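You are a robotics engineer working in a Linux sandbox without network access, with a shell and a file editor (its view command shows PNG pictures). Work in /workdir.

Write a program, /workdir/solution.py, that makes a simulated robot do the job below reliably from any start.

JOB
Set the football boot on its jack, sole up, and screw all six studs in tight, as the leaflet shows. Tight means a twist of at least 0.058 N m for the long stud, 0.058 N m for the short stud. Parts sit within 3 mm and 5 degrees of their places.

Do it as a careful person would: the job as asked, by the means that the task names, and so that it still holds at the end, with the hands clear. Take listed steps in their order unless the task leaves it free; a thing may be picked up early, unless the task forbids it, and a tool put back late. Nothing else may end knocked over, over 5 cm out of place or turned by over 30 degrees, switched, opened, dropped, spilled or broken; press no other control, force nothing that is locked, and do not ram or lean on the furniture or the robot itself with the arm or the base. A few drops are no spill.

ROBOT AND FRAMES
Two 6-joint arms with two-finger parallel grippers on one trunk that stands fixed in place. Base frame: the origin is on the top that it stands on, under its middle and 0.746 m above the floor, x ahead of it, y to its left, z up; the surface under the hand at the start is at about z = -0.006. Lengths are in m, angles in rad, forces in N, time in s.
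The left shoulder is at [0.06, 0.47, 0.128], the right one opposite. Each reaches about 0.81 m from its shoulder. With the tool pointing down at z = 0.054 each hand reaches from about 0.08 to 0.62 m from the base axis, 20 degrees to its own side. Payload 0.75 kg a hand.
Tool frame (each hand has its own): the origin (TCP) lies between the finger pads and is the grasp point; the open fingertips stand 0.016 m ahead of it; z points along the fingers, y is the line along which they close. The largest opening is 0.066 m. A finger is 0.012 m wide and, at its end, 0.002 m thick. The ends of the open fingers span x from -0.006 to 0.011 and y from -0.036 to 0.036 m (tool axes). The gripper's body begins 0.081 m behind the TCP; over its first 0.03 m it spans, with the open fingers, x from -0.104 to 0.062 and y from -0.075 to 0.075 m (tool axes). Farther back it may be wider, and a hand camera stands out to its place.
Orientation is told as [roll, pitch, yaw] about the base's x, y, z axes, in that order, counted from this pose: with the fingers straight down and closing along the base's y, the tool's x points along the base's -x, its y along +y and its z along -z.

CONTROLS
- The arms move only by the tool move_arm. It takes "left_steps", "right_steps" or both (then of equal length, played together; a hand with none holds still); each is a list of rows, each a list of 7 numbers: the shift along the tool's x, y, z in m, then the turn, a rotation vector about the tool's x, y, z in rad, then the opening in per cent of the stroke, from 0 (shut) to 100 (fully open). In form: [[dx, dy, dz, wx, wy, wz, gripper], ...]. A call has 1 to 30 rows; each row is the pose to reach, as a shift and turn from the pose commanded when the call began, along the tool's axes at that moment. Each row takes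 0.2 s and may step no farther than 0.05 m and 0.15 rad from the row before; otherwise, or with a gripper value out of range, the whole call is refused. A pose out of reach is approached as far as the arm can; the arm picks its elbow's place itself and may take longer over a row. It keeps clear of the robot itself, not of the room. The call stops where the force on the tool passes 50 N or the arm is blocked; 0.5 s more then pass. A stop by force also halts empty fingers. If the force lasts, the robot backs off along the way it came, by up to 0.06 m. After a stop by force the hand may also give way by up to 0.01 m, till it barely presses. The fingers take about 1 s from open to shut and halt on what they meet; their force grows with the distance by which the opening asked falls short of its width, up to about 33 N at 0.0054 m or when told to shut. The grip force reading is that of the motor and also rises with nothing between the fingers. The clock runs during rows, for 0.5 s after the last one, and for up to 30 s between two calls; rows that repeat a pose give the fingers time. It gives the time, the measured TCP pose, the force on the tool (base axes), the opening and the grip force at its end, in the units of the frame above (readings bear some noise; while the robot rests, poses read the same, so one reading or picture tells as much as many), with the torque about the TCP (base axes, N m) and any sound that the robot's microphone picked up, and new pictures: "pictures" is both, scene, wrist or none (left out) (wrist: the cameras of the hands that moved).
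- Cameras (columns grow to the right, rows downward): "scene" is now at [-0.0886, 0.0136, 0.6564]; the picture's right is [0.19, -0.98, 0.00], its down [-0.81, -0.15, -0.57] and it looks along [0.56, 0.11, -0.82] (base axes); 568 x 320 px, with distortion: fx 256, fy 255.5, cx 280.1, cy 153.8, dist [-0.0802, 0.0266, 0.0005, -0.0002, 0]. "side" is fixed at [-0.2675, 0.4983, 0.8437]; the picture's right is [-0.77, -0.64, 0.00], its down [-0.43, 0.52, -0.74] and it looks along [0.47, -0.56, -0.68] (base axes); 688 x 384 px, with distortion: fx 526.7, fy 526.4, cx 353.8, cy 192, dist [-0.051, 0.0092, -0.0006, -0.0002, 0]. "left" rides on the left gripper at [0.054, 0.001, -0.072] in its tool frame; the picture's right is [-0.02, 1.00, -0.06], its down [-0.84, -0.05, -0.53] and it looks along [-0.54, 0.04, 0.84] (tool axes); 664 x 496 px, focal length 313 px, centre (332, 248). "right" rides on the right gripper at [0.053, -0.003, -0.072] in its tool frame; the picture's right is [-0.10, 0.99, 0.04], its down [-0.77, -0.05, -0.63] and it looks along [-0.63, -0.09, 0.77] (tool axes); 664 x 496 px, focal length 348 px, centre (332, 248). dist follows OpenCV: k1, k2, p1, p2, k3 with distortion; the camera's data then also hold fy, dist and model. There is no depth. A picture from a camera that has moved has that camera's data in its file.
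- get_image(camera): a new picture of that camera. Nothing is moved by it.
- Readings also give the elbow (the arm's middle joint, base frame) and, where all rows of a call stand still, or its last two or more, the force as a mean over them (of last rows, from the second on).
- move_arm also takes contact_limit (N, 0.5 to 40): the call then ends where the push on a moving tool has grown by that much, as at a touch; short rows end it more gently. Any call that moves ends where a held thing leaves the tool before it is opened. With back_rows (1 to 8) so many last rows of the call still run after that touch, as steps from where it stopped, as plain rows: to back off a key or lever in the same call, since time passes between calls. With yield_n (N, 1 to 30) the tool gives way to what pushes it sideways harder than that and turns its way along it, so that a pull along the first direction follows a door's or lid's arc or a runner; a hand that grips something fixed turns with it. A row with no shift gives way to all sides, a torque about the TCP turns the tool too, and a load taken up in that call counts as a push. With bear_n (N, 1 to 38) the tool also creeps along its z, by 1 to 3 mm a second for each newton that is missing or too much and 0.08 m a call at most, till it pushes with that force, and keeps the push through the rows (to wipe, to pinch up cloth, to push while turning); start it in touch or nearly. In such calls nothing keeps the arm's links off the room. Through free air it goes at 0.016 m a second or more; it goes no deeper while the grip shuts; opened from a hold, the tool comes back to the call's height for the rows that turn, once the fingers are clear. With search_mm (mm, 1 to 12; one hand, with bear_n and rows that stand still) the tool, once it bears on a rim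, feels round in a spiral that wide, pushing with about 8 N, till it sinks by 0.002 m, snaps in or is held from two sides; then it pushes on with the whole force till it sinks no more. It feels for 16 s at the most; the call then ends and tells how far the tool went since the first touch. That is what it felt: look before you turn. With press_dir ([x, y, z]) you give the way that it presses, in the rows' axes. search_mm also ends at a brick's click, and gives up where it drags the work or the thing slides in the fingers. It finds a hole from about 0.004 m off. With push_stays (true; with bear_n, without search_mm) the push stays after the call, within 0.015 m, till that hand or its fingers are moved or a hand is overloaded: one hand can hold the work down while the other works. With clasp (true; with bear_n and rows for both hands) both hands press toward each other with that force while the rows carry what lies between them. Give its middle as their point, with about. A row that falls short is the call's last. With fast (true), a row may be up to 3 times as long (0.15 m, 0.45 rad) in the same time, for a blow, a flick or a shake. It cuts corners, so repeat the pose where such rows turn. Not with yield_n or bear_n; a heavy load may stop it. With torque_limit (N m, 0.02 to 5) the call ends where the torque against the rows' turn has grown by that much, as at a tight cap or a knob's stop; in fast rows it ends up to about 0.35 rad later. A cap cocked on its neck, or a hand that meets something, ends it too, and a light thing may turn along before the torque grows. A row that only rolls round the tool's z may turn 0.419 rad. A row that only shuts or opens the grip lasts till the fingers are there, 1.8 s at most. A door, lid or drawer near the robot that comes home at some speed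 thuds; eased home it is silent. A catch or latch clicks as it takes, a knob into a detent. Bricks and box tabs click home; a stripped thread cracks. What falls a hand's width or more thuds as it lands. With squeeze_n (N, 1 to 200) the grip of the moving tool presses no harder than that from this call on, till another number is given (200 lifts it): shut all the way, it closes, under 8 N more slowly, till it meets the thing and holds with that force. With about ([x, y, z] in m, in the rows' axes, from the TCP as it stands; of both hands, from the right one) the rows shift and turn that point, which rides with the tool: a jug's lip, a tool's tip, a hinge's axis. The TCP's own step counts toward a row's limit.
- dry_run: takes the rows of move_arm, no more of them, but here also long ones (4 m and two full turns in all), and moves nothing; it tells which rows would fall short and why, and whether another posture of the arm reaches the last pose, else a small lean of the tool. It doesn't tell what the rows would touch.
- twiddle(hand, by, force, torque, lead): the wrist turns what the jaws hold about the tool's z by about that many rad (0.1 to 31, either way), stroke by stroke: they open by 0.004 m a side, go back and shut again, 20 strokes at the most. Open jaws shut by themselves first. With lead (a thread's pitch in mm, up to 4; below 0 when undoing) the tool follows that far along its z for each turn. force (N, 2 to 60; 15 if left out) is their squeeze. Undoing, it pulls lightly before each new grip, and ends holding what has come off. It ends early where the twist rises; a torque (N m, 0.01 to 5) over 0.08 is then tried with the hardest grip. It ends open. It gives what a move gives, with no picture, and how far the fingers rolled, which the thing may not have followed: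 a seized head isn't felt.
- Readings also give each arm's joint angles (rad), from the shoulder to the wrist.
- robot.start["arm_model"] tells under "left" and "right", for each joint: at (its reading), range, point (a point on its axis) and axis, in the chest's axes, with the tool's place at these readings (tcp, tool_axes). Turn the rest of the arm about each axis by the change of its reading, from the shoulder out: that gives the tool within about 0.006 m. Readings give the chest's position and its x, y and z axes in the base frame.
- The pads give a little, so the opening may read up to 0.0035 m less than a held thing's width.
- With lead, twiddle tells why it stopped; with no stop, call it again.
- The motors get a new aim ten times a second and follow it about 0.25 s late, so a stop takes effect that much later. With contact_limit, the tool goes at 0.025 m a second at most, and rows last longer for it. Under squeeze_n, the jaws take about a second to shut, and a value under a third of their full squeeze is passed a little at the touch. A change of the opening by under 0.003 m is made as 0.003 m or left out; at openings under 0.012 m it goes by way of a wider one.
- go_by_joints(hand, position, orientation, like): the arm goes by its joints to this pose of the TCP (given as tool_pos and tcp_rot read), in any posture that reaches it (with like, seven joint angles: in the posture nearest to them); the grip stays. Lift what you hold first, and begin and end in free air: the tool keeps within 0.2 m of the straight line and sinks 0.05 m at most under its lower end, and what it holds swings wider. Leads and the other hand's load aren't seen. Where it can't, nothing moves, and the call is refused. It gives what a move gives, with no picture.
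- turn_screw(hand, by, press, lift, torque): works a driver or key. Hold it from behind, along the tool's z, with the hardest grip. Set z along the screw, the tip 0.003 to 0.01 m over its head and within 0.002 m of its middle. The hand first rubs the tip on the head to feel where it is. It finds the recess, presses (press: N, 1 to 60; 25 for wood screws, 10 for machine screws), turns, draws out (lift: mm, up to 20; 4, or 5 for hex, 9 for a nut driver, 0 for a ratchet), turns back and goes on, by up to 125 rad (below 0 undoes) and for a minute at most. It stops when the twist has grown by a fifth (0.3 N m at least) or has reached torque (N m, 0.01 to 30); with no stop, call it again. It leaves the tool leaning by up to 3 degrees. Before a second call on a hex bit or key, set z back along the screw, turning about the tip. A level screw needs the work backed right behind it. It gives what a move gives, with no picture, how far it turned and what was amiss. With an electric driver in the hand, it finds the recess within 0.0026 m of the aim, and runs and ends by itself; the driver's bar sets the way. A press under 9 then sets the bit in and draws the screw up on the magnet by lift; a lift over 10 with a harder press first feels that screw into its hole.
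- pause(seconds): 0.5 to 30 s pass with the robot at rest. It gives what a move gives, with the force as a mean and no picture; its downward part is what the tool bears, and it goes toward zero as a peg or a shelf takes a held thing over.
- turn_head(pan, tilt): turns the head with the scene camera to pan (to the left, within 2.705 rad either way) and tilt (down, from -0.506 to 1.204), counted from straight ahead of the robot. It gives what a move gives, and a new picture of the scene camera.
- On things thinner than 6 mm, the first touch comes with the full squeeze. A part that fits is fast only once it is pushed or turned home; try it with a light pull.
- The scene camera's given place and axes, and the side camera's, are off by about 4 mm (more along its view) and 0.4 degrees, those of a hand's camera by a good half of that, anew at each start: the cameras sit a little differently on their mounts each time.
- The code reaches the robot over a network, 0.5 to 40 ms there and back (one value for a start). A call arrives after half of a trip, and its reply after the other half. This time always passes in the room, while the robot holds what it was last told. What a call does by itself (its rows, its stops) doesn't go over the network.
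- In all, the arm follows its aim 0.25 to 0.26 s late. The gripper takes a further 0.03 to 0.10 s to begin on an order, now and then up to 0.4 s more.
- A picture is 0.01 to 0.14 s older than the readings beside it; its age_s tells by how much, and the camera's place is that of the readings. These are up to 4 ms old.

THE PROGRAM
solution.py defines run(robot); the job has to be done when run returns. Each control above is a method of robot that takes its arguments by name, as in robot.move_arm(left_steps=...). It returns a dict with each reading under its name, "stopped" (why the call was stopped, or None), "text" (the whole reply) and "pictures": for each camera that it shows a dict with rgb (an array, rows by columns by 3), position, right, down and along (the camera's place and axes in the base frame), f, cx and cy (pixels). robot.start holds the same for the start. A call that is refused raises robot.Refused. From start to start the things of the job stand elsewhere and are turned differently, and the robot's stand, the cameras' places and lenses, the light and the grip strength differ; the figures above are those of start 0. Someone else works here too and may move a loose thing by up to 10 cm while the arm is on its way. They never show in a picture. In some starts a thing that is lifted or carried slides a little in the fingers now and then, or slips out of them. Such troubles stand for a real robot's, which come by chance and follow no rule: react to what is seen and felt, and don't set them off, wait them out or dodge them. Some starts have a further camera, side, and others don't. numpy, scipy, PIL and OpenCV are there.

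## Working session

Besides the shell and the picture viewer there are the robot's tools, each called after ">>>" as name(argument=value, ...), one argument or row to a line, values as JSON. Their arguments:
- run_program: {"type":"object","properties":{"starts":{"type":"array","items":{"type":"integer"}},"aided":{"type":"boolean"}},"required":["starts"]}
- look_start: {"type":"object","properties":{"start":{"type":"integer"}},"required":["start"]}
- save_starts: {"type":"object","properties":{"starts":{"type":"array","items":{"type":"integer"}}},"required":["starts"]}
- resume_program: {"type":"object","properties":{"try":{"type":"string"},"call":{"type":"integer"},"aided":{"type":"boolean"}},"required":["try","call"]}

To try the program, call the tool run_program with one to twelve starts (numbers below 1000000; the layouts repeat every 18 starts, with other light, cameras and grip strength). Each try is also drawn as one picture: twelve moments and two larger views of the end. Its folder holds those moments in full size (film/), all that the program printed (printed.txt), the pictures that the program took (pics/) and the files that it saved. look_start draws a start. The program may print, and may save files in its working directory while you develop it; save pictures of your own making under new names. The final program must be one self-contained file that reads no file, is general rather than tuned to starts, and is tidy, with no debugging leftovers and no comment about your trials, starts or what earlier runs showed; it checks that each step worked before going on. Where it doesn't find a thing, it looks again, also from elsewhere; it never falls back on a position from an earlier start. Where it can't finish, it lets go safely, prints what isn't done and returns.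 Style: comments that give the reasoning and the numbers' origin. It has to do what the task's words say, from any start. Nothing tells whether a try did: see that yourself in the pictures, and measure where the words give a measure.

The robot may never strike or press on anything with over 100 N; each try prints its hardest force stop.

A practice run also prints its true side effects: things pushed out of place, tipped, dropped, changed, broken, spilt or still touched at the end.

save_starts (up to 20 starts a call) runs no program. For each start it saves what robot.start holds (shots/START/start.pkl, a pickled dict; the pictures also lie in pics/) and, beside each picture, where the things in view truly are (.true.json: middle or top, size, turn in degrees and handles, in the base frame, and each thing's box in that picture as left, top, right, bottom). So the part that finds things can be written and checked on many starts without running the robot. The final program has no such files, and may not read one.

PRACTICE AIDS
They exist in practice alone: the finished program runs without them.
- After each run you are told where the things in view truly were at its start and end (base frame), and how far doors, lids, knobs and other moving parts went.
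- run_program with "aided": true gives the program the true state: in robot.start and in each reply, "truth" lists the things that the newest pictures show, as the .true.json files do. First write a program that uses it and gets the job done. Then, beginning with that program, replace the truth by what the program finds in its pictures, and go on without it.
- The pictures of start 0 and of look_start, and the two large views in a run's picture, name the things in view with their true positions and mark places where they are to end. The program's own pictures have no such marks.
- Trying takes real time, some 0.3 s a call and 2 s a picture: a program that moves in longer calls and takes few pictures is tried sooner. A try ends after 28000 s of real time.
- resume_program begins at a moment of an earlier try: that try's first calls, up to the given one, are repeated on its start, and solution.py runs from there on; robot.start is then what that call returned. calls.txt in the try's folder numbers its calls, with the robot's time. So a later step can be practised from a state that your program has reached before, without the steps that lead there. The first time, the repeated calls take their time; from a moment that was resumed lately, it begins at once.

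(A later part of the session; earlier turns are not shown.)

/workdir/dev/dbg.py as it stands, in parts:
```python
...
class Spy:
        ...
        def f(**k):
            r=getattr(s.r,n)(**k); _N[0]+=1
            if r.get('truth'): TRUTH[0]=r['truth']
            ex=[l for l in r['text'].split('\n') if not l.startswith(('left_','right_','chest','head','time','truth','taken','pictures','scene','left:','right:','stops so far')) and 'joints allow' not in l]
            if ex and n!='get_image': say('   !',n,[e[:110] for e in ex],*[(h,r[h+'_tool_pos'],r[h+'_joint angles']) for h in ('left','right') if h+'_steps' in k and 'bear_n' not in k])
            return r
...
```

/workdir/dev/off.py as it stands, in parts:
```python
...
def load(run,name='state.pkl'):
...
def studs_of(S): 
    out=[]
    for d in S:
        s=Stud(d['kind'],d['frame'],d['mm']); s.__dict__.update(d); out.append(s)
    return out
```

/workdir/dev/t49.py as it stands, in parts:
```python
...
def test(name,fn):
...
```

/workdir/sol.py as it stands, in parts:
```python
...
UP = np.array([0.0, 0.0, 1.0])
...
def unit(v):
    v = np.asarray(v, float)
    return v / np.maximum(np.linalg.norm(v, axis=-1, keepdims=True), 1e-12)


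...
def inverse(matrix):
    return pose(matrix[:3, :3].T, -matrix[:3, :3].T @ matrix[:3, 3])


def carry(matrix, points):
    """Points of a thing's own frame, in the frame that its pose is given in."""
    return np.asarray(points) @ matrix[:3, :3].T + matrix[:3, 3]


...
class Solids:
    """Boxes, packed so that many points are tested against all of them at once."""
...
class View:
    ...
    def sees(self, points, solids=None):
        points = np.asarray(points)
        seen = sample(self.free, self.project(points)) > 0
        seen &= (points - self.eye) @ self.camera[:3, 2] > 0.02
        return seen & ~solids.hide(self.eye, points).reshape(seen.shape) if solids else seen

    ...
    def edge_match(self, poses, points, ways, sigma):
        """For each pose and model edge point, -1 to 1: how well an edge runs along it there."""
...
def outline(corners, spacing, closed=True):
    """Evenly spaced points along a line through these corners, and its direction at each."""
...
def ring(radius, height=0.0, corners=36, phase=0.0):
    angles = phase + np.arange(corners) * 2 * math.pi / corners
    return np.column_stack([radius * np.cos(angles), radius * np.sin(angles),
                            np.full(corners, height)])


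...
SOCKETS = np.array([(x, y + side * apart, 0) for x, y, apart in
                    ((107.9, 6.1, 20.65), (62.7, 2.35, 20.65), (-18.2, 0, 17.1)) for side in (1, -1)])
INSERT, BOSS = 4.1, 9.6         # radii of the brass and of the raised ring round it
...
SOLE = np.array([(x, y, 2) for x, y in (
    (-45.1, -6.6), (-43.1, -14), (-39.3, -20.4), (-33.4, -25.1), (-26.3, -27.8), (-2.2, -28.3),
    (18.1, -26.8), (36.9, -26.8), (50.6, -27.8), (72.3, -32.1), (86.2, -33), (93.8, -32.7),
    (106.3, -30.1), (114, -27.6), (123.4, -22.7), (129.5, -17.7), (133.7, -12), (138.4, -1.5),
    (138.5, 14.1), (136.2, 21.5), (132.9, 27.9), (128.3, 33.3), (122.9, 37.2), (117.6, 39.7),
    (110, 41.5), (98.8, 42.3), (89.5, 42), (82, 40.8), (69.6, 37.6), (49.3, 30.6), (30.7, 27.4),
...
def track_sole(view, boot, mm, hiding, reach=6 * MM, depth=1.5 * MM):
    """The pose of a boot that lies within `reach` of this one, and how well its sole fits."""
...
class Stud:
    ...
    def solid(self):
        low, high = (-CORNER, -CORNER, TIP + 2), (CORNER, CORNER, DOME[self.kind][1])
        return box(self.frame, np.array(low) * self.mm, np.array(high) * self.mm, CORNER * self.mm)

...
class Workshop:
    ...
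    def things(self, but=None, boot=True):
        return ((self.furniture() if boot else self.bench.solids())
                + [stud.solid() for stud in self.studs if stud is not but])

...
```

View /workdir/runs/034_start57/film.png

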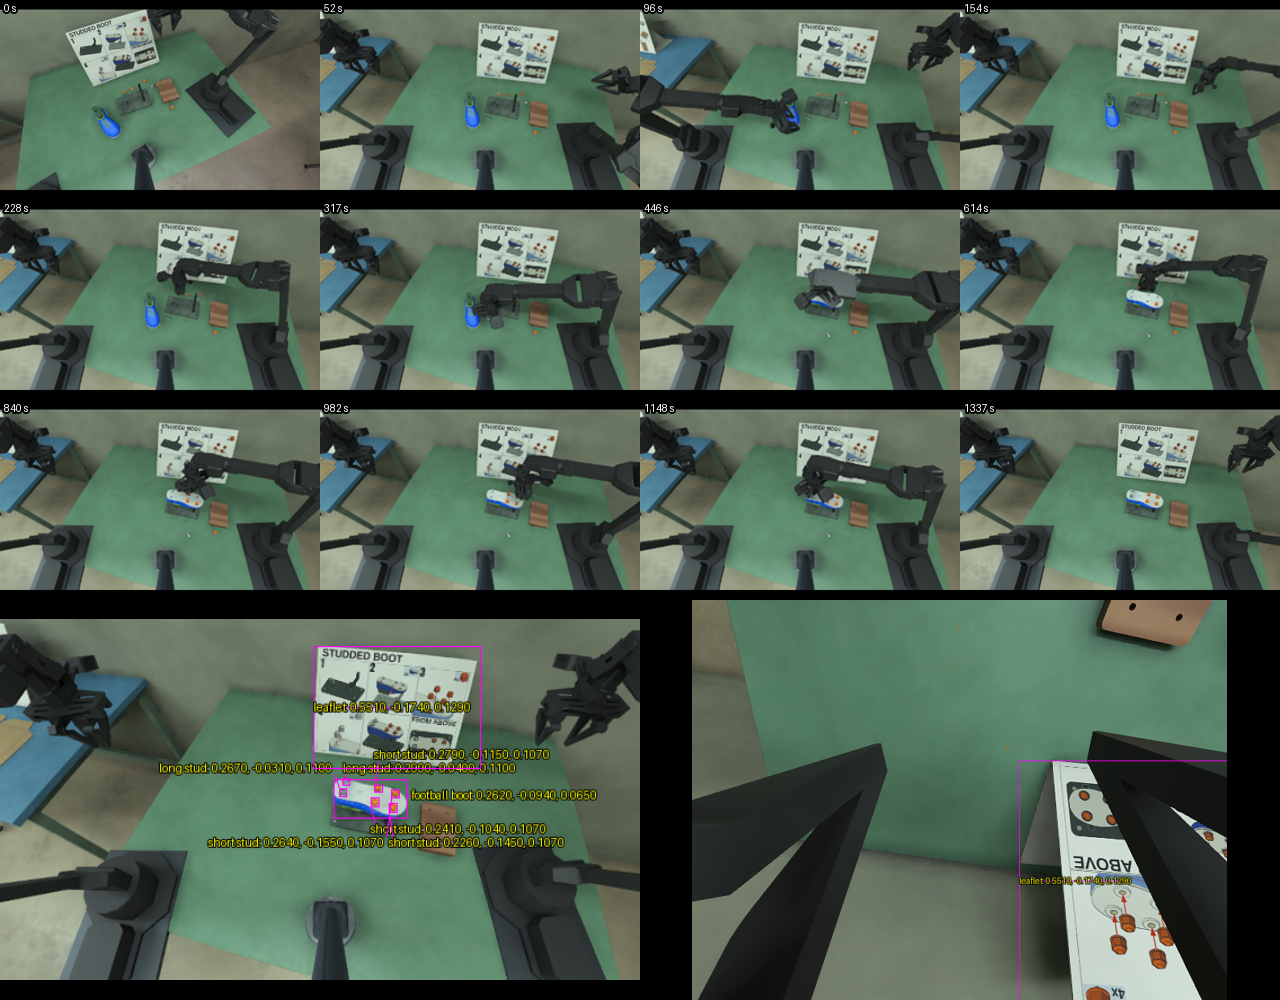

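```bash
cd /workdir
cd dev && cat > t56.py <<'E'
from off import *
D=[]
for run in ['034_start%d'%k for k in (52,57,58,61,65,66,67,68,69)]:
    w,V,S=load(run); mm=w.bench.mm
    for x in [v for v in V if any(n[0]=='socket' for n in v.note)][::5]:
        ss=studs_of([y for nn in x.note if nn[0]=='in hand' for y in nn if isinstance(y,dict)][:1])
        w.studs=studs_of(x.studs); hid=Solids(w.things(boot=False)+[s.solid() for s in ss]); x.arm=None
        D.append((x,track_sole(x,x.boot,mm,hid)[0],mm,hid))
# residuals of each model edge point along its normal, regressed on in-plane offset and height
def resid(P,W,group):
    out=[]
    for v,b,mm,hid in D:
        X=carry(b,P*mm); seen=v.sees(X,hid); N=np.cross(W,UP); e=unit(carry(inverse(b),v.eye)/mm-P)
        offs=np.arange(-2,2.01,.1)
        m=np.array([v.edge_match(b[None],(P+o*N)*mm,W,0.8)[0] for o in offs])
        ok=seen&(m.max(0)>.6); slope=(e*N).sum(1)/-e[:,2]
        out+=[(g,o,s) for g,o,s,k in zip(group,offs[m.argmax(0)],slope,ok) if k]
    return np.array(out)
P,W=outline(SOLE,2); r=resid(P,W,np.arange(len(P))//18)
for g in np.unique(r[:,0]):
    q=r[r[:,0]==g]; print(P[min(len(P)-1,int(g)*18+9),:2].round(),*['%5.2f(%3d)'%(np.median(q[k,1]) if k.any() else 0,k.sum()) for k in [(q[:,2]>a)&(q[:,2]<b) for a,b in((-9,-.5),(-.5,-.15),(-.15,.1),(.1,.4),(.4,9))]])
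for R in (INSERT,BOSS):
  for k,s in enumerate(SOCKETS):
    P,W=outline(s+ring(R),1); r=resid(P,W,np.arange(len(P))); r=r[abs(r[:,1])<1.2]; N=np.cross(W,UP)[r[:,0].astype(int)]
    print(R,k,len(r),np.linalg.lstsq(np.c_[N[:,:2],np.ones(len(r)),r[:,2]],r[:,1],rcond=None)[0])
E
python3 t56.py
```

```text
[-36. -23.]  0.00(282)  0.00( 28)  0.20( 23)  0.40( 11)  0.30( 13)
[ -1. -28.]  0.10(240)  0.10( 43)  0.10( 74)  0.55( 60)  0.35( 18)
[ 35. -27.] -0.10(275)  0.00( 78)  0.00(134)  0.50( 91)  0.20( 25)
[ 70. -32.]  0.05(120)  0.10( 65)  0.10( 78)  0.70( 94)  0.30( 17)
[106. -30.]  0.00(167)  0.00( 69)  0.10( 80)  0.35( 76)  0.00(  0)
[135. -10.]  0.00(258)  0.00(130)  0.10( 33)  0.40( 66)  0.00(  0)
[135.  24.] -0.10(254)  0.00( 88)  0.00( 42)  0.20( 35)  0.00(  0)
[105.  42.]  0.10(214)  0.10( 59)  0.20( 60)  1.20( 73) -1.50(  3)
[70. 38.]  0.00(199)  0.00( 95) -0.10( 86)  0.60( 50)  0.20(  9)
[35. 28.]  0.00(250)  0.00(142)  0.00( 93)  0.90( 59)  0.10( 25)
[-1. 28.]  0.00(126)  0.10( 96)  0.10( 63)  1.00( 81)  0.10( 40)
[-36.  23.]  0.00(148)  0.00( 55)  0.00( 30)  0.45( 30)  1.95(  6)
[-45.  -6.]  0.10(103)  0.00( 22)  0.35(  2)  0.60(  4)  0.00(  0)
4.1 0 199 [-0.01  0.08 -0.36  0.21]
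4.1 1 273 [ 0.14 -0.11 -0.05  0.22]
4.1 2 416 [-0.11  0.07 -0.42  0.18]
4.1 3 206 [-0.08 -0.1  -0.07  0.37]
4.1 4 351 [-0.13  0.17 -0.21  0.16]
4.1 5 406 [-0.1  -0.13 -0.14  0.18]
9.6 0 413 [ 0.09 -0.33 -0.46  0.11]
9.6 1 489 [ 0.2  -0.27 -0.49  0.28]
9.6 2 705 [ 0.   -0.16 -0.06 -0.39]
9.6 3 482 [ 0.07 -0.33 -0.31 -0.01]
9.6 4 367 [-0.07  0.16 -0.07 -0.06]
9.6 5 444 [-0.27 -0.23  0.04  0.06]
```

```bash
cd /workdir && wc src/* && cat build.sh
```

```text
    24     73    526 src/00_head.py
   240   1299   9292 src/10_geometry.py
   278   1721  13964 src/20_arm.py
   199   1142   9380 src/30_view.py
   263   1720  13989 src/40_bench.py
   240   1649  12383 src/50_boot.py
   243   1797  13317 src/60_studs.py
   156    846   7623 src/70_workshop.py
   286   1734  13245 src/80_mount.py
   309   1976  15221 src/84_fetch.py
   306   2076  15338 src/86_screw.py
    79    342   3148 src/90_run.py
  2623  16375 127426 total
#!/bin/bash
cd /workdir; cat src/[0-9]*.py > sol.py; cat sol.py "$@" > solution.py; python3 -m py_compile solution.py
```

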